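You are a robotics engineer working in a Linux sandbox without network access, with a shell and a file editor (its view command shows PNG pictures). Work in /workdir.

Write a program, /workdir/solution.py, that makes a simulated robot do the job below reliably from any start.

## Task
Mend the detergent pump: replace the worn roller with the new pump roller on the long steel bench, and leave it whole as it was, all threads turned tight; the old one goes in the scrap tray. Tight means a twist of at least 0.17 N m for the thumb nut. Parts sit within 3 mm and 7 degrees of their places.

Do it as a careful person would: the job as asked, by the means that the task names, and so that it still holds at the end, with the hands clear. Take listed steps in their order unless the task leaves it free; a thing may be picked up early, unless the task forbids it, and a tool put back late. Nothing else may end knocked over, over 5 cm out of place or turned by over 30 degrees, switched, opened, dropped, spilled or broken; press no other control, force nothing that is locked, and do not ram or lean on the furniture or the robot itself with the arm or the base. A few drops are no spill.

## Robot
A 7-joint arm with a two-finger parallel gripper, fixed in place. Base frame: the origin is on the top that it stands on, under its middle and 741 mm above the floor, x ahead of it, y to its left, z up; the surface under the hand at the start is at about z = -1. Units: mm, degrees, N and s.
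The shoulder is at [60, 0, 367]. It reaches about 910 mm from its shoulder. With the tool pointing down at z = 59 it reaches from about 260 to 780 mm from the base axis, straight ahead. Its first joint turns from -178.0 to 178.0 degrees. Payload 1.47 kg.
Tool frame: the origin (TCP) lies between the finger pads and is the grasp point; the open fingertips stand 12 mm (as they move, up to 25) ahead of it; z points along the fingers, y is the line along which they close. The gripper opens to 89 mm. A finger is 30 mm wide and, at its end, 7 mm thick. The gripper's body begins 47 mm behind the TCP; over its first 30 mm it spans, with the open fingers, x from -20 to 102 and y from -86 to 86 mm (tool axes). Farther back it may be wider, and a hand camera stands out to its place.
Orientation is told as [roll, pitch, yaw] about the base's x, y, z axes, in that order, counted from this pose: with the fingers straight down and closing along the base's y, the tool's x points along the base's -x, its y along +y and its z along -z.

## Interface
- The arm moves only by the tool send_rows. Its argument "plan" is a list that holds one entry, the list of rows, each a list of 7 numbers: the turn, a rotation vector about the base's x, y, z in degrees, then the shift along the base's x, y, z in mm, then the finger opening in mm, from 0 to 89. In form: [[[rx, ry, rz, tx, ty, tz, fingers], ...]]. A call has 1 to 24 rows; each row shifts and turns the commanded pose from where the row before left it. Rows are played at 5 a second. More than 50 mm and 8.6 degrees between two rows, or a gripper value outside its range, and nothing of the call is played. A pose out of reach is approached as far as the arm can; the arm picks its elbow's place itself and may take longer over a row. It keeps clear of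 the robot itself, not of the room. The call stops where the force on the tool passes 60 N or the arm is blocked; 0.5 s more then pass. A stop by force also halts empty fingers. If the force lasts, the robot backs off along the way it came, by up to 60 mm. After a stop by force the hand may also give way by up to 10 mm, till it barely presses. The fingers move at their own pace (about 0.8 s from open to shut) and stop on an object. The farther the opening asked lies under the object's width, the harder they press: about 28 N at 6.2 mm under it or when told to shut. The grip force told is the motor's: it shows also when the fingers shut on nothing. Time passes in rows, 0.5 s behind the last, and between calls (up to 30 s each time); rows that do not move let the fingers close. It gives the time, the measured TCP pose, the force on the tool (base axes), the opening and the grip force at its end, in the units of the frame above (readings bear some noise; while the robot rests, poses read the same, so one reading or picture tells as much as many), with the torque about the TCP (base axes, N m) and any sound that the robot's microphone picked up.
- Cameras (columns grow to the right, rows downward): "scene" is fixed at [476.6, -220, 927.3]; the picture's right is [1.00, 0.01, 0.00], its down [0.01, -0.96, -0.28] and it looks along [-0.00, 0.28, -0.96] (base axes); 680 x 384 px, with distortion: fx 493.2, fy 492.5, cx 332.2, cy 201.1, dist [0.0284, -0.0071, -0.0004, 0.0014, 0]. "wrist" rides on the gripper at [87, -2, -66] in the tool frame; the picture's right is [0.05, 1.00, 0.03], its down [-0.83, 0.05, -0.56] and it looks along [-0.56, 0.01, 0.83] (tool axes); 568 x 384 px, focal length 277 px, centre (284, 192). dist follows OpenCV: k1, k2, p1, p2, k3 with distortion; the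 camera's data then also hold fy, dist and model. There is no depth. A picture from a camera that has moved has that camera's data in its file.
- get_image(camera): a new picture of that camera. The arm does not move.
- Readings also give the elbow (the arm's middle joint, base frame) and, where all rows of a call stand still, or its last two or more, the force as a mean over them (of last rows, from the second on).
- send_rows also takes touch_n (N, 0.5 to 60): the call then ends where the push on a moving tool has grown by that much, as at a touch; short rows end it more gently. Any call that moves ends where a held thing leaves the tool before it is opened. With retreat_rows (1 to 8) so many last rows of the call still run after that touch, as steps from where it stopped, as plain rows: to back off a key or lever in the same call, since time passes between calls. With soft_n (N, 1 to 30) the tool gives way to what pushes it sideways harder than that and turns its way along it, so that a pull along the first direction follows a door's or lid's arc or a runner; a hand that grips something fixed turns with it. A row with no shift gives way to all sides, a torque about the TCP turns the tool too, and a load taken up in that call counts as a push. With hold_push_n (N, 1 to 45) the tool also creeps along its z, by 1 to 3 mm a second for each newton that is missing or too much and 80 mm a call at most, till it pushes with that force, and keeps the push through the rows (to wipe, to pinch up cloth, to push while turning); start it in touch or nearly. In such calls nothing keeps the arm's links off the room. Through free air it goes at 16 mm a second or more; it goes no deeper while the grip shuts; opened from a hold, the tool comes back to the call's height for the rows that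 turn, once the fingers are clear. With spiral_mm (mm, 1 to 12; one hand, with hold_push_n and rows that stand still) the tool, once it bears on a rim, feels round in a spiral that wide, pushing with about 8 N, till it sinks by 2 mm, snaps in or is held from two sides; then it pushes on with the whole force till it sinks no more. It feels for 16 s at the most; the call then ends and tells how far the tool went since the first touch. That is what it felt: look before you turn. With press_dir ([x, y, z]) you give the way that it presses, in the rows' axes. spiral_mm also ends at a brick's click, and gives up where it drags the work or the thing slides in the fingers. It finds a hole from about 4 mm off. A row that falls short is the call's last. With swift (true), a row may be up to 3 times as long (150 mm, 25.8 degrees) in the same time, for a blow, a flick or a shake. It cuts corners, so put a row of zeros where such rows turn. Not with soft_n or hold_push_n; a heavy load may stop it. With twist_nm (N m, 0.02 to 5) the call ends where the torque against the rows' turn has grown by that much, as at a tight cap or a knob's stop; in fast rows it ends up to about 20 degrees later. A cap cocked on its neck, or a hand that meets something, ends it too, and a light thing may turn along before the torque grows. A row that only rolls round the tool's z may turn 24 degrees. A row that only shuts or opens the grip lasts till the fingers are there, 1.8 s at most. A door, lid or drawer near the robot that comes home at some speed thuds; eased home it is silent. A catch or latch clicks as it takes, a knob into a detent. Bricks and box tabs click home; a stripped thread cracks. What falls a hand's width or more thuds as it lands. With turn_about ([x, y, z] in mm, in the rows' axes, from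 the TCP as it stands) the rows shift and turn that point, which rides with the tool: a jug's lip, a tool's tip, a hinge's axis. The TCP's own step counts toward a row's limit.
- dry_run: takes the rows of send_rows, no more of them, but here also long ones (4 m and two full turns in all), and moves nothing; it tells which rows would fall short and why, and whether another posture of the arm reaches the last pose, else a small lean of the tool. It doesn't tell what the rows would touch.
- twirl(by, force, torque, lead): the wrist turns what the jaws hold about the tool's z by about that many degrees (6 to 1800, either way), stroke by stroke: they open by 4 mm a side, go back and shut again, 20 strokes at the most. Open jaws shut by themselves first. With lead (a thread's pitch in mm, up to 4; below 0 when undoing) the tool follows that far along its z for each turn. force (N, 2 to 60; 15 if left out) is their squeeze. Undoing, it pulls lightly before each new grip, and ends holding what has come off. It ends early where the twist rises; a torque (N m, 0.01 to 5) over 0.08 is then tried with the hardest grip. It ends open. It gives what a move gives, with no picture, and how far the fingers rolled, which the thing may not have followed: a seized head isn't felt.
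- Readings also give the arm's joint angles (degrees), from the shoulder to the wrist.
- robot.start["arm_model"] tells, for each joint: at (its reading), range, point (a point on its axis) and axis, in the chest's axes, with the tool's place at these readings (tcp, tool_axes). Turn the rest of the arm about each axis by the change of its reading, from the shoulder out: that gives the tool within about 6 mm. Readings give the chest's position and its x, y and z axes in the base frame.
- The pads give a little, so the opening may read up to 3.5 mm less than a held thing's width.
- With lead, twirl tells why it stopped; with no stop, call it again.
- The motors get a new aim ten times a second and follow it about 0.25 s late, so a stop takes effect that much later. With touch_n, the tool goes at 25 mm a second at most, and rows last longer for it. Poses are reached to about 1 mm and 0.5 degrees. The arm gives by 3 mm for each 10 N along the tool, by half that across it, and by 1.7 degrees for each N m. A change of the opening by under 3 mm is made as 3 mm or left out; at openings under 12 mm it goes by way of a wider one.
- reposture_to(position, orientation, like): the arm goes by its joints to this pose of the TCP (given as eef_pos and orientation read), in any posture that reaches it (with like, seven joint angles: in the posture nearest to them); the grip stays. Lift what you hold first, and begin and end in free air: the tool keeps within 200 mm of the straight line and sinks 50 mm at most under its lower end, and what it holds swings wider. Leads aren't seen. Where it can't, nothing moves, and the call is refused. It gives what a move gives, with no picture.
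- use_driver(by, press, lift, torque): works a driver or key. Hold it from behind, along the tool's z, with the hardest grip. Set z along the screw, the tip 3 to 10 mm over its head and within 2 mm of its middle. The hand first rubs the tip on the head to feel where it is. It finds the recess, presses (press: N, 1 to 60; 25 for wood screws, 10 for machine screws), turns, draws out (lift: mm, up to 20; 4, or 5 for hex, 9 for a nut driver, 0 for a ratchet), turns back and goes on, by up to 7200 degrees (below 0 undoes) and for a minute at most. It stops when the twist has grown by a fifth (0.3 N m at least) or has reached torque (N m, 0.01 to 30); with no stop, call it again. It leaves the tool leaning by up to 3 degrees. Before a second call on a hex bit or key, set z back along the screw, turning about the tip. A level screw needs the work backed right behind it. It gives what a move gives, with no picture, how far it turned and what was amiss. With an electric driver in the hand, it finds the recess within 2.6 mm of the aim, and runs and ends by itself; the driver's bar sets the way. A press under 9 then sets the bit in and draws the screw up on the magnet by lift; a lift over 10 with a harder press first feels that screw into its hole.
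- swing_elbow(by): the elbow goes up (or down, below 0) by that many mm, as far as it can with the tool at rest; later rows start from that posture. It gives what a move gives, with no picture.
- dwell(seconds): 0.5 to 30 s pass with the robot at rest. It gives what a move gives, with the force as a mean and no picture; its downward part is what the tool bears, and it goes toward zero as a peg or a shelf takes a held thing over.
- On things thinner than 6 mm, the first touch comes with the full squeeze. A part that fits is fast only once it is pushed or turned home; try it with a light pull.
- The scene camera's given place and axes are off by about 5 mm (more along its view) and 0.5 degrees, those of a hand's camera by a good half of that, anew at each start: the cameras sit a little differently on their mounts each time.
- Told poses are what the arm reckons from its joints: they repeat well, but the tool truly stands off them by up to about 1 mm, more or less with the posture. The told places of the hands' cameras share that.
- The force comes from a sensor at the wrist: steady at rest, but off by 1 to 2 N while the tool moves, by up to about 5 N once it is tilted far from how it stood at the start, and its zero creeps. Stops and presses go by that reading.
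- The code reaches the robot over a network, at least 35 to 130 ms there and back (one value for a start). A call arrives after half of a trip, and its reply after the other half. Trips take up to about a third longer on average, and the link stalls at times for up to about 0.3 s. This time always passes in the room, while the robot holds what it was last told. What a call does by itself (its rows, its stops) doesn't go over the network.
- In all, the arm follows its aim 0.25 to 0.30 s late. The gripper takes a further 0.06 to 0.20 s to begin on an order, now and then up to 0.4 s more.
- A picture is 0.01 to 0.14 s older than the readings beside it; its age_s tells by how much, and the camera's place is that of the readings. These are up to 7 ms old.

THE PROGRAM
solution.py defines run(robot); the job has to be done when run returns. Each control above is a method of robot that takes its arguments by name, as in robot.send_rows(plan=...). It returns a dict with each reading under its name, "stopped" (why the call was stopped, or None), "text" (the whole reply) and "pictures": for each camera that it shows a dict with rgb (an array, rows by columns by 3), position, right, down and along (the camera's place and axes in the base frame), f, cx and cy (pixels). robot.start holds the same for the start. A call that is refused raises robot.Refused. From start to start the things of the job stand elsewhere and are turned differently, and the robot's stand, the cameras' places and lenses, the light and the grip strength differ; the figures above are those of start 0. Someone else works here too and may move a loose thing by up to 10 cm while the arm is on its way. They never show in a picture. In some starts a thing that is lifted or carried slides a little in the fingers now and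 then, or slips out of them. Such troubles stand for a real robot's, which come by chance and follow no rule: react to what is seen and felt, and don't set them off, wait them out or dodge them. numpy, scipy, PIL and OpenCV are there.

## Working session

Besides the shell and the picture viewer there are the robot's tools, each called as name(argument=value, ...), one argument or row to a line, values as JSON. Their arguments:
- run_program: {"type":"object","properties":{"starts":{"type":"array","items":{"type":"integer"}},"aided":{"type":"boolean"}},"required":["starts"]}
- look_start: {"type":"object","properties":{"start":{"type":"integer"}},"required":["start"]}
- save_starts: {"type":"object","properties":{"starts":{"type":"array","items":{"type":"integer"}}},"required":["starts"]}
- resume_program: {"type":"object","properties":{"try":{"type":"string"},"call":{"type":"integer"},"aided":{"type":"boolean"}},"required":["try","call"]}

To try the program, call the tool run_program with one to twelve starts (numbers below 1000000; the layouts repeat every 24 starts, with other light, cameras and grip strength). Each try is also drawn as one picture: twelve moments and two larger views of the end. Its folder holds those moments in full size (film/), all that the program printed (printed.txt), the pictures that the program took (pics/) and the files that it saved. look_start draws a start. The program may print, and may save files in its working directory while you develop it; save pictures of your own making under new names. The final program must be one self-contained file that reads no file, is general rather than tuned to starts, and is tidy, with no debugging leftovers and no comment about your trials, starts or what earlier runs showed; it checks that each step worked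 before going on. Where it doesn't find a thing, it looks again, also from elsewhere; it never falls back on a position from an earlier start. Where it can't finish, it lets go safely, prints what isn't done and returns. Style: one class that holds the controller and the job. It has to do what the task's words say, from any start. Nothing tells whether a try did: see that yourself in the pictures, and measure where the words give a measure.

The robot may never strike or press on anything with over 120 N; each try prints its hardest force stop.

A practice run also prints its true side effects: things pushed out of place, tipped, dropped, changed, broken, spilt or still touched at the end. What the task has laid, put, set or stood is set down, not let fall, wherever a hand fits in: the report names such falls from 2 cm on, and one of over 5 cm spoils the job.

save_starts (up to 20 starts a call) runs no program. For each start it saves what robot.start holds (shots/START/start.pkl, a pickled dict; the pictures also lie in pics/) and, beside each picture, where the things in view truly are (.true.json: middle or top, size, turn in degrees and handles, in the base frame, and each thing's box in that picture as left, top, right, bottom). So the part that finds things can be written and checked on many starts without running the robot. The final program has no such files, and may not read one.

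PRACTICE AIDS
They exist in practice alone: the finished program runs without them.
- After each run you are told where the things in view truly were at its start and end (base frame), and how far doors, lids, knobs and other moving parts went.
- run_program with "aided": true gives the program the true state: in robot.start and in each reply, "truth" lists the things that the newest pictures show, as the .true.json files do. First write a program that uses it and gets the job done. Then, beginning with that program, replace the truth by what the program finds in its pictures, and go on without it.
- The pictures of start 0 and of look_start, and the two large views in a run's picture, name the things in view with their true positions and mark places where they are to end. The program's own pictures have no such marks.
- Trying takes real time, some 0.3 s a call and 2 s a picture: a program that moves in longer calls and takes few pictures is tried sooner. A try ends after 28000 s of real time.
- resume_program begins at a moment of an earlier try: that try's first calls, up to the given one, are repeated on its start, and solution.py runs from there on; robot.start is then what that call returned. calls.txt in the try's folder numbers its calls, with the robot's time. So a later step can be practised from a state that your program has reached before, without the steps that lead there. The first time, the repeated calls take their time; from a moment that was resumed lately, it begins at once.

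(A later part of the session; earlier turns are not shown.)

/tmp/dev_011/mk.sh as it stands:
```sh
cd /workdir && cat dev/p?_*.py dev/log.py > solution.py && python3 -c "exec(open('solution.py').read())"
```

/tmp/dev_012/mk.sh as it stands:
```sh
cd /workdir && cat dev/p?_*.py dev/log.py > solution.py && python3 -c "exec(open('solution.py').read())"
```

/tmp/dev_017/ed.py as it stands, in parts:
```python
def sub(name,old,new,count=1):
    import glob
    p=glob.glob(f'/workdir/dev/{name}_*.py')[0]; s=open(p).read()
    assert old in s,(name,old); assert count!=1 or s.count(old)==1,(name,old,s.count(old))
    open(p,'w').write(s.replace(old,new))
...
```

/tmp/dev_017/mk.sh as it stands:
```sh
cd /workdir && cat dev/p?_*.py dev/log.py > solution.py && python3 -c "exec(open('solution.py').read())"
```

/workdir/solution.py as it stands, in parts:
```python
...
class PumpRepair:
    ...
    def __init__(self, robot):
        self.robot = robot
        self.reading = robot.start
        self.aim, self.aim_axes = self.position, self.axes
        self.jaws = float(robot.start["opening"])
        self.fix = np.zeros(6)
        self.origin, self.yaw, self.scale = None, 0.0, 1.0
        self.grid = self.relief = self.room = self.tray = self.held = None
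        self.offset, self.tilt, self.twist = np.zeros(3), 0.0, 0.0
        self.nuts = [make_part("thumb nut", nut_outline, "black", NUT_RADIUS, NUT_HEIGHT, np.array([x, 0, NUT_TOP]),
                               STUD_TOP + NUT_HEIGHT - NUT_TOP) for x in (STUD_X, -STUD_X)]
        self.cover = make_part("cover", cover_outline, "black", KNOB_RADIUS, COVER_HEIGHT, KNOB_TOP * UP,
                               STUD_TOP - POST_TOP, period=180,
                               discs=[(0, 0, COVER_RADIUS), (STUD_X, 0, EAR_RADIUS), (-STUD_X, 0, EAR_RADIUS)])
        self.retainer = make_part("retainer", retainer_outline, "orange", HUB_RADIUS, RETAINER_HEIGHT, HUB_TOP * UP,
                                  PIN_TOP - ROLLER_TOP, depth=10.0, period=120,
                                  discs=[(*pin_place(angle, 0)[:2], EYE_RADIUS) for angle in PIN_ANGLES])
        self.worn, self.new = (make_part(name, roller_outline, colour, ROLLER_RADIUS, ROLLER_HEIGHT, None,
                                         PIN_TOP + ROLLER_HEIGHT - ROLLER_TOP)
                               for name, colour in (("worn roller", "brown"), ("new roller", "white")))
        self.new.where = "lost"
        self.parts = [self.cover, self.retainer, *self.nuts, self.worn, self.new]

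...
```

```bash
cd /workdir && cat dev/p8_room.py dev/log.py dev/ed.py dev/off.py dev/tr.sh
```

```text
    # ------------------------------------------------------------ room to move

    def pump_cells(self, margin):
        x, y, _ = np.moveaxis((self.grid - self.origin) @ rz(self.yaw) / self.scale, 2, 0)
        return (np.abs(x) < BASE_HIGH[0] + margin) & (y < BASE_HIGH[1] + margin) & (y > BASE_LOW[1] - 2 * margin)

    def cells_near(self, place, radius):
        return np.linalg.norm(self.grid[..., :2] - place[:2], axis=2) < radius

    def map_bench(self, views):
        self.grid = ground_grid(self.origin, 420, CELL, self.origin[2])
        self.relief = relief([corrected(view, self.fix) for view in views], self.grid)
        self.relief[self.pump_cells(12)] = BARE
        self.chart()

    def chart(self, without=()):
        """Works out, for each level, how far each cell is from whatever reaches that high."""
        heights = self.relief.copy()

        def stamp(cells, height):
            heights[cells] = np.maximum(heights[cells], height)

        stamp(self.pump_cells(0), BASE_HIGH[2] * self.scale)
        for x in (NOZZLE_X, -NOZZLE_X):
            stamp(self.cells_near(self.on_pump([x, NOZZLE_Y, 0]), NOZZLE_RADIUS), NOZZLE_TOP)
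        for x, radius, top in ((0, COVER_RADIUS, KNOB_TOP - KNOB_HEIGHT), (0, KNOB_RADIUS, KNOB_TOP),
                               (STUD_X, NUT_RADIUS, NUT_TOP), (-STUD_X, NUT_RADIUS, NUT_TOP)):
            if self.cover.where != "pump":
                top = STUD_TOP if x else HUB_TOP
            stamp(self.cells_near(self.on_pump([x, 0, 0]), radius * self.scale), top * self.scale)
        if self.tray is not None:
            across = np.abs((self.grid - self.tray[0]) @ rz(self.tray[1]))[..., :2]
            heights[np.all(across - 10 < TRAY_HALF, 2) & (heights < 80) & ~self.pump_cells(0)] = BARE
            stamp(np.all(across < TRAY_HALF, 2) & np.any(across + 5 > TRAY_HALF, 2), TRAY_HEIGHT)
        for part in self.parts:
            if (part.where == "bench" or part.spot is not None) and not any(part is other for other in without):
                place, yaw = (part.top, part.yaw) if part.where == "bench" else part.spot
                for x, y, radius in part.discs:
                    stamp(self.cells_near(place + rz(yaw) @ [x, y, 0], radius), part.height)
        self.room = []
        for level in LEVELS:
            taken = ndimage.binary_fill_holes(heights >= level) if level > 45 else heights >= level
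            taken[0, 0] = True
            self.room.append(CELL * (ndimage.distance_transform_edt(~taken) - ndimage.distance_transform_edt(taken)))
        self.room = np.minimum.accumulate(np.array(self.room)[::-1])[::-1]
        self.heights = heights

    def clearance(self, places, heading, lean=0.0, load=None, opening=None):
        """The room left round the hand, the wrist and a carried part, for each place of the TCP."""
        places, axes = np.atleast_2d(places), tool_axes(heading, lean)
        discs = hand_discs(self.jaws if opening is None else opening)
        discs[:, :3] = discs[:, :3] @ axes.T
        load = self.held if load is None else load
        if load:
            yaw = heading + (self.twist if load is self.held else 0)
            foot = axes @ self.grip_point(load) - load.height * self.scale * UP
            discs = np.vstack([discs, [(*(foot + rz(yaw) @ [x, y, 0]), r) for x, y, r in load.discs]])
        inward = unit((SHOULDER - places) * [1, 1, 0])[:, None]
        wrist = inward * [[70], [160]] + axes @ [0, 0, -WRIST_BEHIND] + np.outer([-52, -17], UP)
        points = places[:, None] + np.concatenate([np.tile(discs[:, :3], (len(places), 1, 1)), wrist], 1)
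        level = np.clip((points[..., 2] - self.origin[2] - 4 - LEVELS[0]) // 10, 0, len(LEVELS) - 1).astype(int)
        cell = np.clip(np.round((points[..., :2] - self.grid[0, 0, :2]) / CELL), 0, len(self.grid) - 1).astype(int)
        return np.min(self.room[level, cell[..., 1], cell[..., 0]] - [*discs[:, 3], 58, 58], 1)

    def best_pose(self, tops, point, liked, costs=0.0, shunned=(), leans=LEANS, **hand):
        """The roomiest way to bring a point of the tool to one of these places: room, place, heading, lean.

        The tool leans no more than it has to for its reach, or to get by something.
        """
        tops, poses = np.atleast_2d(tops), []
        easy = np.array([self.easy_heading(top) for top in tops])
        for heading in liked + np.arange(-180, 180, 10):
            enough = np.full(len(tops), 35.0)
            for lean in leans:
                places = tops - tool_axes(heading, lean) @ point
                usable = (np.abs(wrap(heading - easy)) < WRIST_RANGE) & reaches(places, heading, lean)
                if usable.any():
                    room = np.minimum(self.clearance(places, heading, lean, **hand), enough)
                    merit = np.minimum(room, 12) + 0.3 * room - costs - 1e3 * ~usable
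                    merit -= 0.03 * abs(wrap(heading - liked)) + 0.25 * abs(lean)
                    merit -= sum(12 for other in shunned if abs(wrap(heading - other, 180)) < 25)
                    best = merit.argmax()
                    poses.append((merit[best], room[best], tops[best], heading, lean))
                    enough[usable] = 2.0
        if not poses:
            raise RuntimeError("a place is out of reach")
        _, *pose = max(poses, key=lambda pose: pose[0])
        log('pose room', pose[0], rz(-self.yaw) @ (pose[1] - self.origin), wrap(pose[2] - self.yaw), pose[3])
        return pose

    def free_arc(self, place):
        """The widest range of headings through which the hand can turn there."""
        headings = self.easy_heading(place) + np.arange(-129, 130, 6)
        room = np.array([self.clearance(place + 35 * UP, heading)[0] for heading in headings])
        runs = ndimage.label(room >= min(12, np.percentile(room, 50)))[0]
        arc = headings[runs == np.bincount(runs)[1:].argmax() + 1]
        log('arc', arc[-1] - arc[0], room.min())
        return arc[0], arc[-1]

    def travel(self, place, heading, lean=0.0):
        """Goes to a pose by the lowest way that is clear: up, across and down."""
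        place = np.array(place, float)
        turn, stages = self.turn_to(place, heading), np.linspace(0, 1, 25)
        for height in np.arange(max(self.aim[2], place[2]), HIGH + 80, 8.0):
            way = [np.append(self.aim[:2] + t * (place - self.aim)[:2], height) for t in stages]
            if height > HIGH or all(self.clearance(point, self.heading + t * turn, self.lean + t * (lean - self.lean)) > 8
                                    for point, t in zip(way, stages)):
                break
        if height > self.aim[2] + 1:
            self.go(way[0] if reaches(way[0], self.heading, self.lean, 10) else within_reach(way[0]))
        self.go(way[-1] if reaches(way[-1], heading, lean, 10) else within_reach(way[-1]), heading, lean)
        if np.linalg.norm(place - self.aim) > 1:
            self.go(place)

    def reserve(self, part):
        """Picks a free spot of the bench, near the pump and away from other parts, where a part can wait."""
        self.chart([part])
        tops = ground_grid(self.origin, 240, 8.0, self.origin[2] + part.height * self.scale).reshape(-1, 3)
        tops = tops[[apart(top, self.origin) < 240 and apart(within_reach(top), top) < 0.1 for top in tops]]
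        costs = 0.1 * np.linalg.norm((tops - self.origin)[:, :2], axis=1)
        for other in self.parts:
            if other.where == "bench":
                gap = np.linalg.norm((tops - other.top)[:, :2], axis=1) - max(*part.discs[:, 2], *other.discs[:, 2])
                costs += 0.3 * np.maximum(60 - gap, 0)
        tilt, twist = (self.tilt, self.twist) if part is self.held else (0.0, 0.0)
        _, top, heading, _ = self.best_pose(tops, self.grip_point(part), self.yaw - twist * bool(part.period), costs,
                                            leans=[tilt], load=part, opening=self.gape(part))
        part.spot = top, heading + twist


def log(*a):
    f = lambda v: np.round(v, 2).tolist() if isinstance(v, (np.ndarray, float, np.floating)) else v
    for name in ('log.txt', 'trace.txt'):
        with open(name, 'a') as o:
            print(*[f(v) for v in a], f'@{CALLS[0]}', file=o)


CALLS = [0]


def trace(j, part, options):
    CALLS[0] += 1
    r = j.reading
    with open('trace.txt', 'a') as o:
        if part is None:
            print(CALLS[0], 'pic', r['eef_pos'], r['orientation'], r['opening'], file=o)
        else:
            print(CALLS[0], f"t{r['time']:.0f} n{len(part)}", np.round(part[:, 2:6].sum(0), 1).tolist(), round(part[-1, 6]), options or '', '>',
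                  r['eef_pos'], 'e', np.round(j.position - j.aim - part[:, 3:6].sum(0), 1).tolist(), 'o', r['orientation'], 'F', r['wrist_force'], 'T', r['ft_torque'][2],
                  'g', r['opening'], 'j', round(r['joint angles'][6]), (r['stopped'] or '')[:70], file=o)


def things(reply):
    t = reply.get('truth', [])
    return t['things'] if isinstance(t, dict) else t


def log_truth(j, reply):
    if j.held:
        near = [x for x in things(reply) if j.held.name.split()[-1] in x['name'] and x.get('centre') and np.linalg.norm(j.position - x['centre']) < 70]
        for x in near[:1]:
            log('  true hold', x['name'], j.axes.T @ (x['centre'] - j.position), 'tilt', x.get('tilt'), 'lean', round(j.lean), 'turn', [round(wrap(v - j.heading)) for k, v in x.items() if 'turn' in k or 'yaw' in k])


def log_lost(j, part):
    t = things(j.robot.get_image(camera='scene'))
    trace(j, None, None)
    t = t + things(j.robot.get_image(camera='wrist'))
    trace(j, None, None)
    log('truth', sorted({(x['name'], tuple(x.get('centre') or ()), x.get('tilt')) for x in t if part and part.name.split()[-1] == x['name'].split()[-1]}))
def sub(name,old,new,count=1):
    import glob
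    p=glob.glob(f'/workdir/dev/{name}_*.py')[0]; s=open(p).read()
    assert old in s,(name,old); assert count!=1 or s.count(old)==1,(name,old,s.count(old))
    open(p,'w').write(s.replace(old,new))
def redo(name,func,new):
    import glob,re
    p=glob.glob(f'/workdir/dev/{name}_*.py')[0]; s=open(p).read()
    m=re.search(r'^( *)def '+func+r'\(',s,re.M); ind=len(m.group(1)); rest=s[m.end():]
    e=re.search(r'\n+(?=^ {0,%d}\S)'%ind,rest,re.M); end=m.end()+(e.start() if e else len(rest.rstrip('\n')))
    open(p,'w').write(s[:m.start()]+new.strip('\n')+s[end:])
import sys,glob,json,re,ast,time
from PIL import Image
exec(''.join(open(f).read() for f in sorted(glob.glob('/workdir/dev/p[0-5]*_*.py'))))
def finger_mask(v,p,a,o): return hide(v,p+finger_blocks(o)@a.T)['hidden']
def load(f):
    d=json.load(open(f.replace('.png','.json'))); d['rgb']=np.array(Image.open(f).convert('RGB')); return d
def getview(f,fix,opening=89):
    d=load(f); v=make_view(d,np.array(fix))
    # tool pose guessed from the camera (upright tool)
    z=re.sub(r'\d+_wrist','000_wrist',f); s=load(z if glob.glob(z) else '/workdir/start0/pics/000_wrist.png')
    A0=np.array([s['right'],s['down'],s['along']]); A=np.array([d['right'],d['down'],d['along']])
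    axes=A.T@A0@FINGERS_DOWN
    pos=np.array(d['position'])-axes@np.array([87,-1,-66.])
    v['hidden']=finger_mask(v,pos,axes,opening); v['tcp']=pos; v['tool']=axes
    return v
def logline(run,key):
    l=[l for l in open(run+'/log.txt') if l.startswith(key+' ')][-1]
    return [ast.literal_eval(t) for t in re.findall(r'\[[^\]]*\]|-?[\d.]+',l[len(key):])]
def overlay(v,outlines,sc=4,size=130,centre=None,mask=False):
    rows=np.vstack(outlines); rows=rows[rows[:,11]>0]; p=project(v,rows[:,:3])
    c=np.round((p.min(0)+p.max(0))/2 if centre is None else centre).astype(int)
    img=v['rgb'].copy()
    if mask: img[...,2]+=(v['hidden']>0)*50
    im=cv2.getRectSubPix(np.clip(255*(img/255)**0.7,0,255).astype(np.uint8),(size+1,size+1),(float(c[0]),float(c[1])))
    im=cv2.resize(im,None,fx=sc,fy=sc,interpolation=cv2.INTER_CUBIC)
    f,n,w,vis=match_edges(v,rows,2); ok=(np.abs(np.sum((p-f)*n,1))<1)&(w>0.5)
    for q,o,s in zip((p-c+size/2+0.5)*sc,ok,vis):
        if s: cv2.circle(im,(int(q[0]),int(q[1])),1,(0,255,0) if o else (255,0,255),-1)
    return im
def sheet(tiles,cols,out='/workdir/dev/a.png',size=None):
    size=size or tiles[0].shape[0]
    tiles=[cv2.resize(t,(size,size),interpolation=cv2.INTER_AREA) for t in tiles]
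    tiles+= [np.zeros_like(tiles[0])]*(-len(tiles)%cols)
    Image.fromarray(np.vstack([np.hstack(tiles[i:i+cols]) for i in range(0,len(tiles),cols)])).save(out)
def picfile(run,call):
    calls=[int(l.split()[0]) for l in open(f'/workdir/runs/{run}/calls.txt') if 'image' in l]
    fs=[f for f in sorted(glob.glob(f'/workdir/runs/{run}/pics/*.png'),key=lambda f:int(f.split('/')[-1].split('_')[0])) if '/000_' not in f]
    return fs[calls.index(call)]
def runview(run,call):
    """view of a logged run, with tcp/tool/opening; also returns scale"""
    sh,o,yaw,sc,fix=logline('/workdir/runs/'+run,'closed')[:5]
    l=[l for l in open(f'/workdir/runs/{run}/trace.txt') if l.startswith(f'{call} pic')][0]
    pos,ori,op=[ast.literal_eval(t) for t in re.findall(r'\[[^\]]*\]|-?[\d.]+',l.split('pic')[1])]
    v=make_view(load(picfile(run,call)),np.array(fix)); v['tcp']=np.array(pos); v['tool']=Rot.from_euler('xyz',ori,degrees=True).as_matrix()@FINGERS_DOWN
    v['hidden']=finger_mask(v,v['tcp'],v['tool'],op); v['scale']=sc; v['origin']=np.array(o); v['yaw']=yaw; v['opening']=op
    return v
# tr.sh run from to
awk -v a=$2 -v b=$3 '($1+0)>=a && ($1+0)<=b' /workdir/runs/$1/trace.txt | sed "s/, / /g; s/{'touch_n': /T/; s/{'twist_nm': /W/; s/}//; s/stopped in row/ST/; s/: the force on the tool changed.*/ touch/; s/\.0\b//g" | cut -c1-190
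```

```bash
cd /workdir && sed -n 1,330p dev/p9_job.py
```

```text
    # ------------------------------------------------------------ finding loose things

    def see_tray(self, views, centre):
        for place in colour_spots(views, "red", np.append(centre[:2], self.origin[2] + 20), 330, 42)[:2]:
            def scene(x):
                top = np.append(x[:2], self.origin[2] + TRAY_HEIGHT)
                return [(view, placed(tray_outline, view, top, rz(x[2]), x[3])) for view in views[::-3]]

            fits = [fit(scene, [*place[:2], yaw, 1], [8, 8, 15, 0.02], (9, 6, 3, 2)) for yaw in range(0, 180, 30)]
            x, shares = max(fits, key=lambda found: sum(found[1]))
            log('tray', x, np.array(shares))
            if agreed(shares) > 0.6:
                self.tray = np.append(x[:2], self.origin[2] + TRAY_FLOOR), x[2]
                self.chart()
                return True
        return False

    def fit_part(self, part, views, top, spans, askew=False):
        """Fits a part near a place: how well the pictures bear it out, its top and its yaw."""
        def scene(x):
            axes = rotation([*x[4:], 0]) @ rz(x[3])
            return [(view, placed(part.outline, view, x[:3], axes, self.scale)) for view in views]

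        loose = 10 if askew else 1e-3
        spread = [5, 5, loose, 4 if part.period else 1e-3, loose, loose]
        turns = np.arange(-part.period / 2, part.period / 2, 6) if part.period else [0]
        x, shares = max((fit(scene, [*top, part.yaw + turn, 0, 0], spread, spans) for turn in turns),
                        key=lambda found: sum(found[1]))
        return agreed(shares), x[:3], x[3]

    def see_part(self, part, views, centre, half):
        """Searches the pictures for a part that stands on the bench."""
        level = np.append(centre[:2], self.origin[2] + part.height * self.scale)
        for top in colour_spots(views, part.colour, level, half, part.radius)[:12]:
            if any(other is not part and other.where == "bench" and apart(other.top, top) < 12 for other in self.parts):
                continue
            share, top, yaw = self.fit_part(part, views, top, (5, 3, 2))
            log('see', part.name, share, top, yaw)
            if share > 0.65:
                part.where, part.top, part.yaw = "bench", top, yaw
                self.relief[self.cells_near(top, part.radius + 12) & (self.relief < 60)] = BARE
                self.chart()
                return True
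        return False

    def search(self, seen, centre, name):
        """Looks round a place from above, from ever more sides, until seen(views) holds."""
        views = []
        for turn, distance in ((0, -30), (70, 0), (-70, 0), (-130, 120), (-50, 150), (50, 150), (130, 120)):
            heading = azimuth(centre) + turn
            self.fly(centre + rz(heading) @ [distance, 0, 0], heading)
            views.append(self.look())
            if (len(views) > 1 and seen(views[-2:])) or (len(views) > 2 and seen(views[-4:])):
                return
        raise RuntimeError(f"the {name} was not found")

    def on_seat(self, part):
        """Looks whether a part is on its seat."""
        view = self.over_seat(part)
        home = self.on_pump(part.seat + part.proud * UP)
        share, top, yaw = self.fit_part(part, [view], home, (5, 3, 2))
        log('in place', part.name, share, top - home, yaw - self.yaw)
        return share > 0.5 and apart(top, home) < 2.5 and not (part.period and abs(wrap(yaw - self.yaw, part.period)) > 5)

    def locate(self, part):
        """Finds a part that is lost: on its seat if it was last near it, or else on the bench."""
        if part.where != "lost":
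            return
        centre = self.origin if part.top is None else part.top
        if apart(centre, self.on_pump(part.seat)) < 12 and self.on_seat(part):
            part.where = "pump"
        else:
            self.search(lambda views: self.see_part(part, views, centre, 280), centre, part.name)

    def find_worn_seat(self):
        """Tells the worn roller from the white ones by its colour."""
        for heading in (0, -50, 50):
            self.travel(self.on_pump(rz(heading) @ [-35, 0, NUT_TOP + 35]), self.yaw + heading)
            view = self.look()
            if not self.follow_pump(view):
                self.find_pump()
                continue
            seats = [pin_place(angle, ROLLER_TOP) for angle in PIN_ANGLES]
            rings = [rim(self.on_pump(seat), 6.8, LIGHT, 0)[:, :3] for seat in seats]
            blues = np.array([np.median(sample(view["rgb"], project(view, ring))[:, 2]) for ring in rings])
            if blues.min() < 0.6 * np.median(blues):
                self.worn.seat = self.new.seat = seats[blues.argmin()]
                return
        raise RuntimeError("no roller looks worn")

    # ------------------------------------------------------------ taking a part

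    def grip_point(self, part):
        """Where a gripped part's top lies in the tool frame."""
        return np.array([0.0, 0.0, fingertip(2 * part.radius) - part.depth * self.scale])

    def gape(self, part):
        return 2 * part.radius * self.scale + 11

    def holds(self, part):
        return abs(self.reading["opening"] - 2 * part.radius * self.scale) < 4.0

    def held_top(self):
        return self.position + self.axes @ self.offset

    def grip(self, part):
        self.play(self.rest(1, 0.0))
        if not self.holds(part):
            part.where = "lost"
            self.play(self.rest(1, self.gape(part)))
            raise RuntimeError(f"the fingers did not close on the {part.name}")

    def over_seat(self, part, heading=None):
        """Hovers over a part's seat, clear of the studs, and looks where the pump is."""
        hang = part.height * self.scale + self.offset[2] + 18 if self.held else 37
        for _ in range(2):
            above = self.on_pump([*part.seat[:2], max(STUD_TOP, part.seat[2] + part.proud)]) + hang * UP
            self.travel(above, self.yaw if heading is None else heading, self.tilt if self.held else 0.0)
            view = self.look()
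            if self.follow_pump(view):
                return view
            self.find_pump()
            self.chart()
        raise RuntimeError("the pump could not be made out")

    def plan_grasp(self, part):
        """The heading and lean at which to take a part off the bench; the cover is moved if it is in the way."""
        def pose(*without):
            self.chart([part, *without])
            return self.best_pose(part.top, self.grip_point(part), part.yaw if part.period else self.yaw,
                                  shunned=part.tried, opening=self.gape(part))

        if pose()[0] < min(0, pose(self.cover)[0] - 3) and self.cover.where == "bench":
            self.take(self.cover)
            self.park(self.cover)
        return pose()[2:]

    def over_part(self, part):
        """Hovers over a part on the bench, turned so that the hand has room; true if it is still there."""
        heading, lean = self.plan_grasp(part)
        self.jaws = self.gape(part) + 16
        hovers = part.top - tool_axes(heading, lean) @ self.grip_point(part) + np.outer(np.arange(26, 110, 8), UP)
        self.travel(hovers[np.minimum(self.clearance(hovers, heading, lean), 4).argmax()], heading, lean)
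        share, top, yaw = self.fit_part(part, [self.look()], part.top, (9, 5, 3, 2), part.where == "astray")
        log('over', part.name, share, top - part.top, yaw - part.yaw)
        if share < 0.5:
            part.where = "lost"
            return False
        part.top, part.yaw = top, yaw
        part.tried.append(heading)
        return True

    def close_in(self, part):
        """Brings the open fingers round a part."""
        for _ in range(3):
            self.locate(part)
            if part.where == "pump":
                self.jaws = self.gape(part) + 16
                self.over_seat(part)
                part.top, part.yaw = self.on_pump(part.seat + part.proud * UP), self.yaw
            elif not self.over_part(part):
                continue
            self.play(self.rest(1, self.gape(part)))
            self.approach(self.grip_point(part), part.top, (17, 5, 0))
            return
        raise RuntimeError(f"the {part.name} could not be made out")

    def note_grip(self, part):
        self.held, part.where, part.proud, part.spot, part.tried = part, "hand", 0.0, None, []
        self.offset = self.axes.T @ (part.top - self.position) * [1, 0, 1]
        self.tilt, self.twist = self.lean, part.yaw - self.heading
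        self.chart()
        self.check_grip(self.look())

    def check_grip(self, view):
        """Sees how the held part sits in the fingers, where it may have slid; true if that is clear."""
        def scene(x):
            axes = self.axes @ tool_axes(0, x[3]).T @ rz(x[4])
            return [(view, placed(self.held.outline, view, self.position + self.axes @ x[:3], axes, self.scale))]

        if not self.holds(self.held):
            raise RuntimeError(f"the {self.held.name} is no longer held")
        guess = np.array([*self.offset, self.tilt, self.twist])
        spread = np.array([2, 1, 1e-3, 1e-3, 3 if self.held.period else 1e-3])
        x, (share,) = fit(scene, guess, spread, (5, 3, 2))
        slid, (other,) = max((fit(scene, guess + [0, 0, drop, tilt, 0], spread + [2, 0, 4, 6, 0], (10, 6, 3, 2))
                              for drop in (0, 3, 6, 9, -3) for tilt in (0, -8, 8, -18, 18)), key=lambda found: found[1])
        log('grip', self.held.name, guess[:4], share, x - guess, other, slid - guess)
        if other > share + (0.02 if abs(x[0] - guess[0]) > 1.5 else 0.15):
            x, share = slid, other
            log('SLID')
        if share > 0.5:
            self.offset, self.tilt, self.twist = x[:3], x[3], x[4]
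        return share > 0.5

    def take(self, part):
        self.close_in(part)
        self.grip(part)
        lift = {"pump": part.entry + 5, "bench": 10, "astray": 55}[part.where]
        self.note_grip(part)
        if self.play(self.line(lift * UP, 2.5), touch_n=30.0):
            raise RuntimeError(f"the {part.name} did not come up")

    # ------------------------------------------------------------ putting a part

    def height_over(self, top):
        """How high over that place the held part's top is."""
        if self.held_top()[2] > top[2] + 1.0 or not self.holds(self.held):
            self.check_grip(self.look())
        log('seat', self.held.name, self.held_top() - top)
        return self.held_top()[2] - top[2]

    def note_release(self, where):
        part, self.held = self.held, None
        part.where, part.top, part.yaw, part.spot = where, self.held_top(), self.heading + self.twist, None
        self.play(self.rest(1, self.gape(part)))
        self.chart()

    def let_go(self, where):
        self.note_release(where)
        self.go(self.aim + 32 * UP, step=12.0)

    def set_down(self, top, heading, lean):
        """Lowers the held part until it bears on something; tells how high over that place its top is then."""
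        self.travel(top + 42 * UP - tool_axes(heading, lean) @ self.offset, heading, lean)
        if not (self.lower(32, step=4.6) or self.lower(22)):
            raise RuntimeError(f"the {self.held.name} found nothing to stand on")
        return self.height_over(top)

    def park(self, part):
        self.reserve(part)
        top, yaw = part.spot
        if self.set_down(top, yaw - self.twist, self.tilt) > 3.5 and self.check_grip(self.look()):
            if abs(self.tilt - self.lean) < 3:
                self.relief[self.cells_near(top, 20)] = 30
            raise RuntimeError(f"the {part.name} did not come to stand")
        self.let_go("bench")

    def look_at_tray(self):
        """Looks into the scrap tray, after finding it anew if it is not where it was."""
        for _ in range(4):
            if self.tray is None:
                self.search(lambda views: self.see_tray(views, self.origin), self.origin, "scrap tray")
            middle = self.tray[0]
            place = within_reach(middle + rz(azimuth(middle)) @ [-50, 0, 190])
            self.travel(place, self.best_pose(place, 0 * UP, azimuth(middle), leans=[0])[2])
            view = self.look()
            if not self.see_tray([view], middle):
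                self.tray = None
            elif apart(self.tray[0], middle) < 5:
                return view
        raise RuntimeError("the scrap tray could not be made out")

    def in_tray(self, part):
        view = self.look_at_tray()
        log('in tray', [spot - self.tray[0] for spot in colour_spots([view], part.colour, self.tray[0] + 15 * UP, 36, part.radius)])
        return bool(colour_spots([view], part.colour, self.tray[0] + 15 * UP, 36, part.radius))

    def offer(self, part):
        """Lowers the held part over its seat, the way round it was, until it bears on something."""
        home, entry = self.on_pump(part.seat), part.entry * self.scale

        def ease(heading):
            strain = abs(wrap(heading - self.easy_heading(home))) > WRIST_RANGE
            return min(self.clearance(home + 70 * UP, heading, self.tilt, load=False)[0], 8) - 100 * strain

        turns = np.arange(0, 360, part.period) - self.twist if part.period else (0, -30, 30, -60, 60)
        if not self.check_grip(self.over_seat(part, max((self.yaw + turn for turn in turns), key=ease))):
            raise RuntimeError(f"the {part.name} could not be made out in the fingers")
        askew = wrap(bearing(self.axes[:, 1]) + 90 + self.twist - self.yaw, part.period) if part.period else 0.0
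        self.go(heading=self.heading - askew, lean=self.tilt)
        self.approach(self.offset, self.on_pump(part.seat), (entry + 14, entry + 8, entry + 5))
        self.lower(entry + 10)

    def feel_top(self, part):
        """Touches a part on the pump with shut fingers; true if it is down on its seat."""
        self.play(self.rest(1, 0.0))
        top = self.on_pump(part.seat)
        self.go(top + (fingertip(0) + part.entry + 6) * UP, lean=0.0)
        self.lower(part.entry + 12)
        height = self.position[2] - fingertip(0) - top[2]
        log('top', part.name, height)
        self.go(self.aim + 25 * UP, step=12.0)
        return -3.5 < height < 1.2

    # ------------------------------------------------------------ the thumb nuts

    def follow_nut(self, nut):
        """Shifts the pump's place so that the gripped nut lies midway between the fingers."""
        across = self.axes[:, 1] * [1, 1, 0]
        self.origin = self.origin + across * (across @ (self.position - self.on_pump(nut.seat)))

    def regrip(self, nut, heading):
        """Opens, swings back to that heading and grips the nut again, true to its stud."""
        def miss():
            return self.on_pump(nut.seat) + nut.proud * UP - self.position - self.axes @ self.grip_point(nut)

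        if self.holds(nut):
            self.follow_nut(nut)
        self.jaws = self.gape(nut) - 2
        if self.play(self.rest() + self.roll(self.turn_to(self.aim, heading), (miss() + self.position - self.aim)[2])):
            raise RuntimeError("the hand could not swing back")
        if np.linalg.norm(miss()) > 0.8:
            self.go(self.aim + 0.8 * miss(), lean=0.0)
        self.grip(nut)
        self.follow_nut(nut)

    def unscrew(self, nut):
        """Turns a nut until a light pull takes it off. The first stroke presses the pump down to hold it."""
        self.close_in(nut)
        low, high = self.free_arc(self.aim)
        for stroke in range(int(360 * (THREAD / PITCH + 5) / (high - low))):
            self.regrip(nut, low)
            rise = min(PITCH * (high - low) / 360, THREAD + 0.8 - nut.proud)
            rows = self.roll(high - low, rise) if stroke else (
                self.line(-PRESS * UP, 2.0) + self.roll(40, step=8.0) + self.roll(high - low - 40, PRESS + rise))
            if self.play(rows):
                raise RuntimeError("a thumb nut does not turn")
            nut.proud += rise
            if nut.proud > THREAD - 2.0 and not self.tug(7):
                log('off after', stroke + 1, nut.proud)
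                nut.top = self.position + self.axes @ self.grip_point(nut)
                self.note_grip(nut)
                return
        raise RuntimeError("a thumb nut does not come off")

    def start_thread(self, nut):
        """Sets the held nut on its stud and turns it until its thread holds it against a light pull."""
        if abs(self.tilt) > 3:
```

```bash
cd /workdir && sed -n '331,$p' dev/p9_job.py
```

```text
            self.park(nut)
            self.take(nut)
        self.offer(nut)
        for attempt in range(3):
            log('seat', nut.name, self.held_top() - self.on_pump(nut.seat))
            if attempt == 2:
                self.feel_in()
            self.play(self.roll(-40, -0.6, 20.0))
            if self.tug(4):
                self.follow_nut(nut)
                nut.proud = THREAD - 0.5
                self.let_go("pump")
                return
            self.play(self.roll(40))
            self.lower(16)
        raise RuntimeError("a thumb nut did not catch its thread")

    def tighten(self, nut, heading):
        """Turns a nut on slowly, pressing the pump down; true once it resists with the twist TIGHT."""
        self.regrip(nut, heading)
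        self.play(self.line(-PRESS * UP, 2.0) + self.rest(2))
        twists = [0.0]
        while len(twists) < 16 and np.mean(twists[-2:]) < TIGHT:
            self.play(self.roll(-3.0, step=1.5))
            twists.append(self.reading["ft_torque"][2])
        log('tighten', np.array(twists), self.reading['wrist_force'])
        self.play(self.line(PRESS * UP, 4.0))
        return np.mean(twists[-2:]) >= TIGHT

    def run_down(self, nut):
        """Turns a nut down its thread, slowly where its seat is near, and tightens it."""
        self.close_in(nut)
        low, high = self.free_arc(self.aim)
        for stroke in range(int(360 * (THREAD / PITCH + 5) / (high - low))):
            self.regrip(nut, high)
            feed = min(PITCH * (high - low) / 360, nut.proud)
            nut.proud -= feed
            press, step = (PRESS, 11.0) if nut.proud < 1.1 else (0.7, 23.5)
            self.play(self.line(-press * UP, 2.0))
            if self.play(self.roll(low - high, -feed, step), twist_nm=0.08):
                log('twist stop after', (stroke + 1) * (high - low) + self.turn_to(self.aim, low))
                if self.tighten(nut, (high + low) / 2 + 25):
                    self.play(self.rest(1, self.gape(nut)))
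                    self.go(self.aim + 25 * UP, step=12.0)
                    return
        raise RuntimeError("a thumb nut does not get tight")

    # ------------------------------------------------------------ the job's steps

    def set_aside(self, part):
        self.locate(part)
        if part.where != "bench":
            (self.unscrew if part.where == "pump" and part.name == "thumb nut" else self.take)(part)
            self.park(part)

    def scrap(self, part):
        if part.where not in ("lost", "tray") or not self.in_tray(part):
            self.take(part)
            self.look_at_tray()
            tops = ground_grid(self.tray[0], 7, 7, self.tray[0][2] + part.height * self.scale).reshape(-1, 3)
            if self.set_down(*self.best_pose(tops, self.offset, azimuth(tops[0]), opening=self.gape(part))[1:]) > 12:
                raise RuntimeError(f"the {part.name} did not get down into the tray")
            self.let_go("lost")
            if not self.in_tray(part):
                raise RuntimeError(f"the {part.name} does not show in the tray")
        part.where = "tray"

    def refit(self, part):
        self.take(part)
        self.offer(part)
        home = self.on_pump(part.seat)
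        if self.height_over(home) > 1.5:
            self.feel_in()
            if self.height_over(home) > 2.5:
                raise RuntimeError(f"the {part.name} did not go into its place")
            self.origin = self.origin + (self.held_top() - home) * [1, 1, 0]
        self.let_go("pump")
        if not self.on_seat(part) or (part.period and not self.feel_top(part)):
            raise RuntimeError(f"the {part.name} is not in its place")

    def fasten(self, nut):
        self.locate(nut)
        if nut.where != "pump":
            self.take(nut)
            self.start_thread(nut)
        self.run_down(nut)
        if not self.feel_top(nut):
            raise RuntimeError("a thumb nut is not down on the cover")
        nut.proud = 0.0

    def recover(self):
        """Gets the hand empty and clear after a mishap, and notes a part that has left it."""
        self.play(self.rest(2))
        part = self.held
        if part and not self.holds(part):
            self.note_release("lost")
        elif not part and not self.jaws:
            self.play(self.rest(1, min(self.reading["opening"] + 10, 89)))
        if self.play(self.line(35 * UP, 2.5), touch_n=5.0) and self.held and self.holds(part):
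            part.proud = min(self.held_top()[2] - self.on_pump(part.seat)[2], part.entry)
            self.let_go("pump")
        log_lost(self, part)
        if self.held:
            self.park(part)

    def persist(self, step, *parts):
        """Does a step, starting it afresh after each mishap; tells the last one if it never works."""
        trouble = None
        for _ in range(TRIES):
            try:
                if trouble:
                    self.recover()
                step(*parts)
                return None
            except (RuntimeError, self.robot.Refused) as mishap:
                trouble = str(mishap)
                log('MISHAP', step.__name__, trouble[:110], self.position, self.reading['opening'])
        return trouble

    def withdraw(self):
        if self.held:
            raise RuntimeError(f"the {self.held.name} is still held")
        self.fly(self.aim, self.heading)

    def run(self):
        first, second = self.nuts
        steps = [("find the pump", self.survey),
                 ("take off the first thumb nut", self.set_aside, first),
                 ("take off the second thumb nut", self.set_aside, second),
                 ("take off the cover", self.set_aside, self.cover),
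                 ("take off the retainer", self.set_aside, self.retainer),
                 ("find the worn roller", self.find_worn_seat),
                 ("put the worn roller in the scrap tray", self.scrap, self.worn),
                 ("fit the new roller", self.refit, self.new),
                 ("refit the retainer", self.refit, self.retainer),
                 ("refit the cover", self.refit, self.cover),
                 ("fasten the second thumb nut", self.fasten, second),
                 ("fasten the first thumb nut", self.fasten, first)]
        for done, (_, *step) in enumerate(steps):
            trouble = self.persist(*step)
            if trouble:
                print(f"Stopped, as {trouble}. Not done: {', '.join(left[0] for left in steps[done:])}.")
                self.persist(self.recover)
                break
        trouble = self.persist(self.withdraw)
        if trouble:
            print(f"The hand is not clear, as {trouble}.")


def run(robot):
    PumpRepair(robot).run()
```

```bash
cd /workdir && python - <<'E'
import sys; sys.path.insert(0,'dev')
from ed import *
sub('p6','("worn roller", "orange")','("worn roller", "brown")')
E
sh dev/mk.sh && python - <<'E'
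# crude undefined-name check
import ast,builtins,symtable
src=open('/workdir/solution.py').read()
t=ast.parse(src)
g={}
exec(compile(src,'s','exec'),g)
def walk(tab):
    for s in tab.get_symbols():
        if s.is_global() and s.is_referenced() and s.get_name() not in g and not hasattr(builtins,s.get_name()): print('undefined',tab.get_name(),s.get_name())
    for c in tab.get_children(): walk(c)
walk(symtable.symtable(src,'s','exec'))
attrs={n.attr for n in ast.walk(t) if isinstance(n,ast.Attribute) and isinstance(n.value,ast.Name) and n.value.id=='self' and isinstance(n.ctx,ast.Load)}
stored={n.attr for n in ast.walk(t) if isinstance(n,ast.Attribute) and isinstance(n.value,ast.Name) and n.value.id=='self' and isinstance(n.ctx,ast.Store)}
print([a for a in attrs if a not in stored and not hasattr(g['PumpRepair'],a)])
E
ls runs | tail -15
```

```text
[]
014_start4
015_start9
016_start20
017_start10
017_start11
017_start12
017_start13
017_start14
017_start15
017_start17
017_start18
017_start5
017_start6
017_start7
017_start8
```

run_program(
  starts=[10,17],
  aided=true,
)

```text
start 10: the program ran to its end; ended at 804 s after 513 calls; force stops 0; side effects: none; picture: runs/018_start10/film.png
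truly, at the start (base frame, mm): pump roller middle [212.0, 457.0, 50.0], turned 50.0 degrees; pump roller middle [114.0, 370.0, 2.0], turned -103.0 degrees; pump roller middle [198.0, 496.0, 50.0], turned 50.0 degrees; roller retainer middle [211.0, 485.0, 70.0], turned 50.0 degrees; pump cover middle [216.0, 481.0, 69.0], turned 50.0 degrees; thumb nut middle [177.0, 434.0, 98.0], turned -33.0 degrees; thumb nut middle [255.0, 528.0, 98.0], turned 34.0 degrees; worn roller middle [238.0, 489.0, 50.0], turned 50.0 degrees; scrap tray top [262.0, 625.0, -6.0], turned 71.0 degrees; carbon cartridge middle [298.0, 283.0, 103.0], turned -17.0 degrees; pizza box left front ear middle [538.0, 534.0, -8.0], turned to 0.0 degrees (shut 90.0, open 0.0); detergent pump middle [224.0, 474.0, 42.0], turned 50.0 degrees
truly, at the end (base frame, mm): pump roller middle [212.0, 456.0, 50.0], turned 51.0 degrees; pump roller middle [238.0, 488.0, 50.0], turned 88.0 degrees; pump roller middle [198.0, 494.0, 50.0], turned 51.0 degrees; roller retainer middle [212.0, 483.0, 70.0], turned 51.0 degrees; pump cover middle [216.0, 479.0, 69.0], turned 51.0 degrees; thumb nut middle [177.0, 431.0, 96.0], turned -52.0 degrees; thumb nut middle [255.0, 527.0, 96.0], turned 34.0 degrees; worn roller middle [262.0, 624.0, 6.0], turned 63.0 degrees; scrap tray top [262.0, 625.0, -6.0], turned 71.0 degrees; detergent pump middle [225.0, 472.0, 42.0], turned 51.0 degrees; carbon cartridge middle [298.0, 283.0, 103.0], turned -17.0 degrees; scrap tray middle [262.0, 625.0, 4.0], turned 71.0 degrees; leaflet middle [30.0, 644.0, 123.0], turned 47.0 degrees; pizza box left back ear middle [378.0, 680.0, -8.0], turned to 0.0 degrees (shut 90.0, open 0.0); pizza box left side middle [457.0, 608.0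, -8.0], turned to 0.0 degrees (shut 90.0, open 0.0); pizza box left lid wing middle [306.0, 759.0, -8.0], turned to 0.0 degrees (shut 90.0, open 0.0)
truly, parts that move: pizza box left front ear turns from 90 (shut) to 0 (open) degrees: 0 at the start, 0 to 0 on the way, 0 at the end; pizza box left side turns from 90 (shut) to 0 (open) degrees: 0 at the start, 0 to 0 on the way, 0 at the end; pizza box left back ear turns from 90 (shut) to 0 (open) degrees: 0 at the start, 0 to 0 on the way, 0 at the end; pizza box left lid wing turns from 90 (shut) to 0 (open) degrees: 0 at the start, 0 to 0 on the way, 0 at the end; pizza box front wall turns from 90 (shut) to 0 (open) degrees: -0 at the start, -0 to -0 on the way, -0 at the end; pizza box back wall turns from 90 (shut) to 0 (open) degrees: -0 at the start, -0 to -0 on the way, -0 at the end

start 17: the program ran to its end; ended at 920 s after 542 calls; force stops 0; side effects: none; picture: runs/018_start17/film.png
truly, at the start (base frame, mm): pump roller middle [245.0, 473.0, 56.0], turned 56.0 degrees; pump roller middle [268.0, 507.0, 56.0], turned 56.0 degrees; pump roller middle [397.0, 473.0, 9.0], turned -102.0 degrees; roller retainer middle [242.0, 500.0, 76.0], turned 56.0 degrees; pump cover middle [247.0, 496.0, 75.0], turned 56.0 degrees; thumb nut middle [212.0, 446.0, 103.0], turned 121.0 degrees; thumb nut middle [281.0, 547.0, 102.0], turned 56.0 degrees; worn roller middle [227.0, 510.0, 56.0], turned 56.0 degrees; scrap tray top [327.0, 634.0, 1.0], turned 35.0 degrees; carbon cartridge middle [401.0, 341.0, 110.0], turned -23.0 degrees; sediment cartridge middle [524.0, 443.0, 110.0], turned -77.0 degrees; dish soap bottle middle [279.0, 242.0, 127.0], turned 69.0 degrees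; detergent pump middle [255.0, 490.0, 48.0], turned 56.0 degrees; pizza box left front ear middle [580.0, 531.0, -1.0], turned to 0.0 degrees (shut 90.0, open 0.0)
truly, at the end (base frame, mm): pump roller middle [243.0, 474.0, 56.0], turned 54.0 degrees; pump roller middle [268.0, 508.0, 56.0], turned 53.0 degrees; pump roller middle [227.0, 511.0, 56.0], turned -108.0 degrees; roller retainer middle [241.0, 501.0, 76.0], turned 54.0 degrees; pump cover middle [246.0, 497.0, 75.0], turned 54.0 degrees; thumb nut middle [210.0, 448.0, 102.0], turned 24.0 degrees; thumb nut middle [282.0, 547.0, 102.0], turned -38.0 degrees; worn roller middle [327.0, 634.0, 13.0], turned 40.0 degrees; scrap tray top [327.0, 634.0, 1.0], turned 35.0 degrees; detergent pump middle [255.0, 491.0, 48.0], turned 54.0 degrees; carbon cartridge middle [401.0, 341.0, 110.0], turned -23.0 degrees; leaflet middle [80.0, 672.0, 130.0], turned 44.0 degrees; scrap tray middle [327.0, 634.0, 11.0], turned 35.0 degrees; sediment cartridge middle [524.0, 443.0, 110.0], turned -77.0 degrees; dish soap bottle middle [279.0, 242.0, 127.0], turned 69.0 degrees; pizza box left back ear middle [430.0, 687.0, -1.0], turned to 0.0 degrees (shut 90.0, open 0.0)
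truly, parts that move: pizza box left front ear turns from 90 (shut) to 0 (open) degrees: 0 at the start, 0 to 0 on the way, 0 at the end; pizza box left side turns from 90 (shut) to 0 (open) degrees: 0 at the start, 0 to 0 on the way, 0 at the end; pizza box left back ear turns from 90 (shut) to 0 (open) degrees: 0 at the start, 0 to 0 on the way, 0 at the end; pizza box left lid wing turns from 90 (shut) to 0 (open) degrees: 0 at the start, 0 to 0 on the way, 0 at the end; pizza box back wall turns from 90 (shut) to 0 (open) degrees: -0 at the start, -0 to -0 on the way, -0 at the end; pizza box lid turns from 90 (shut) to 0 (open) degrees: 0 at the start, 0 to 0 on the way, 0 at the end
```

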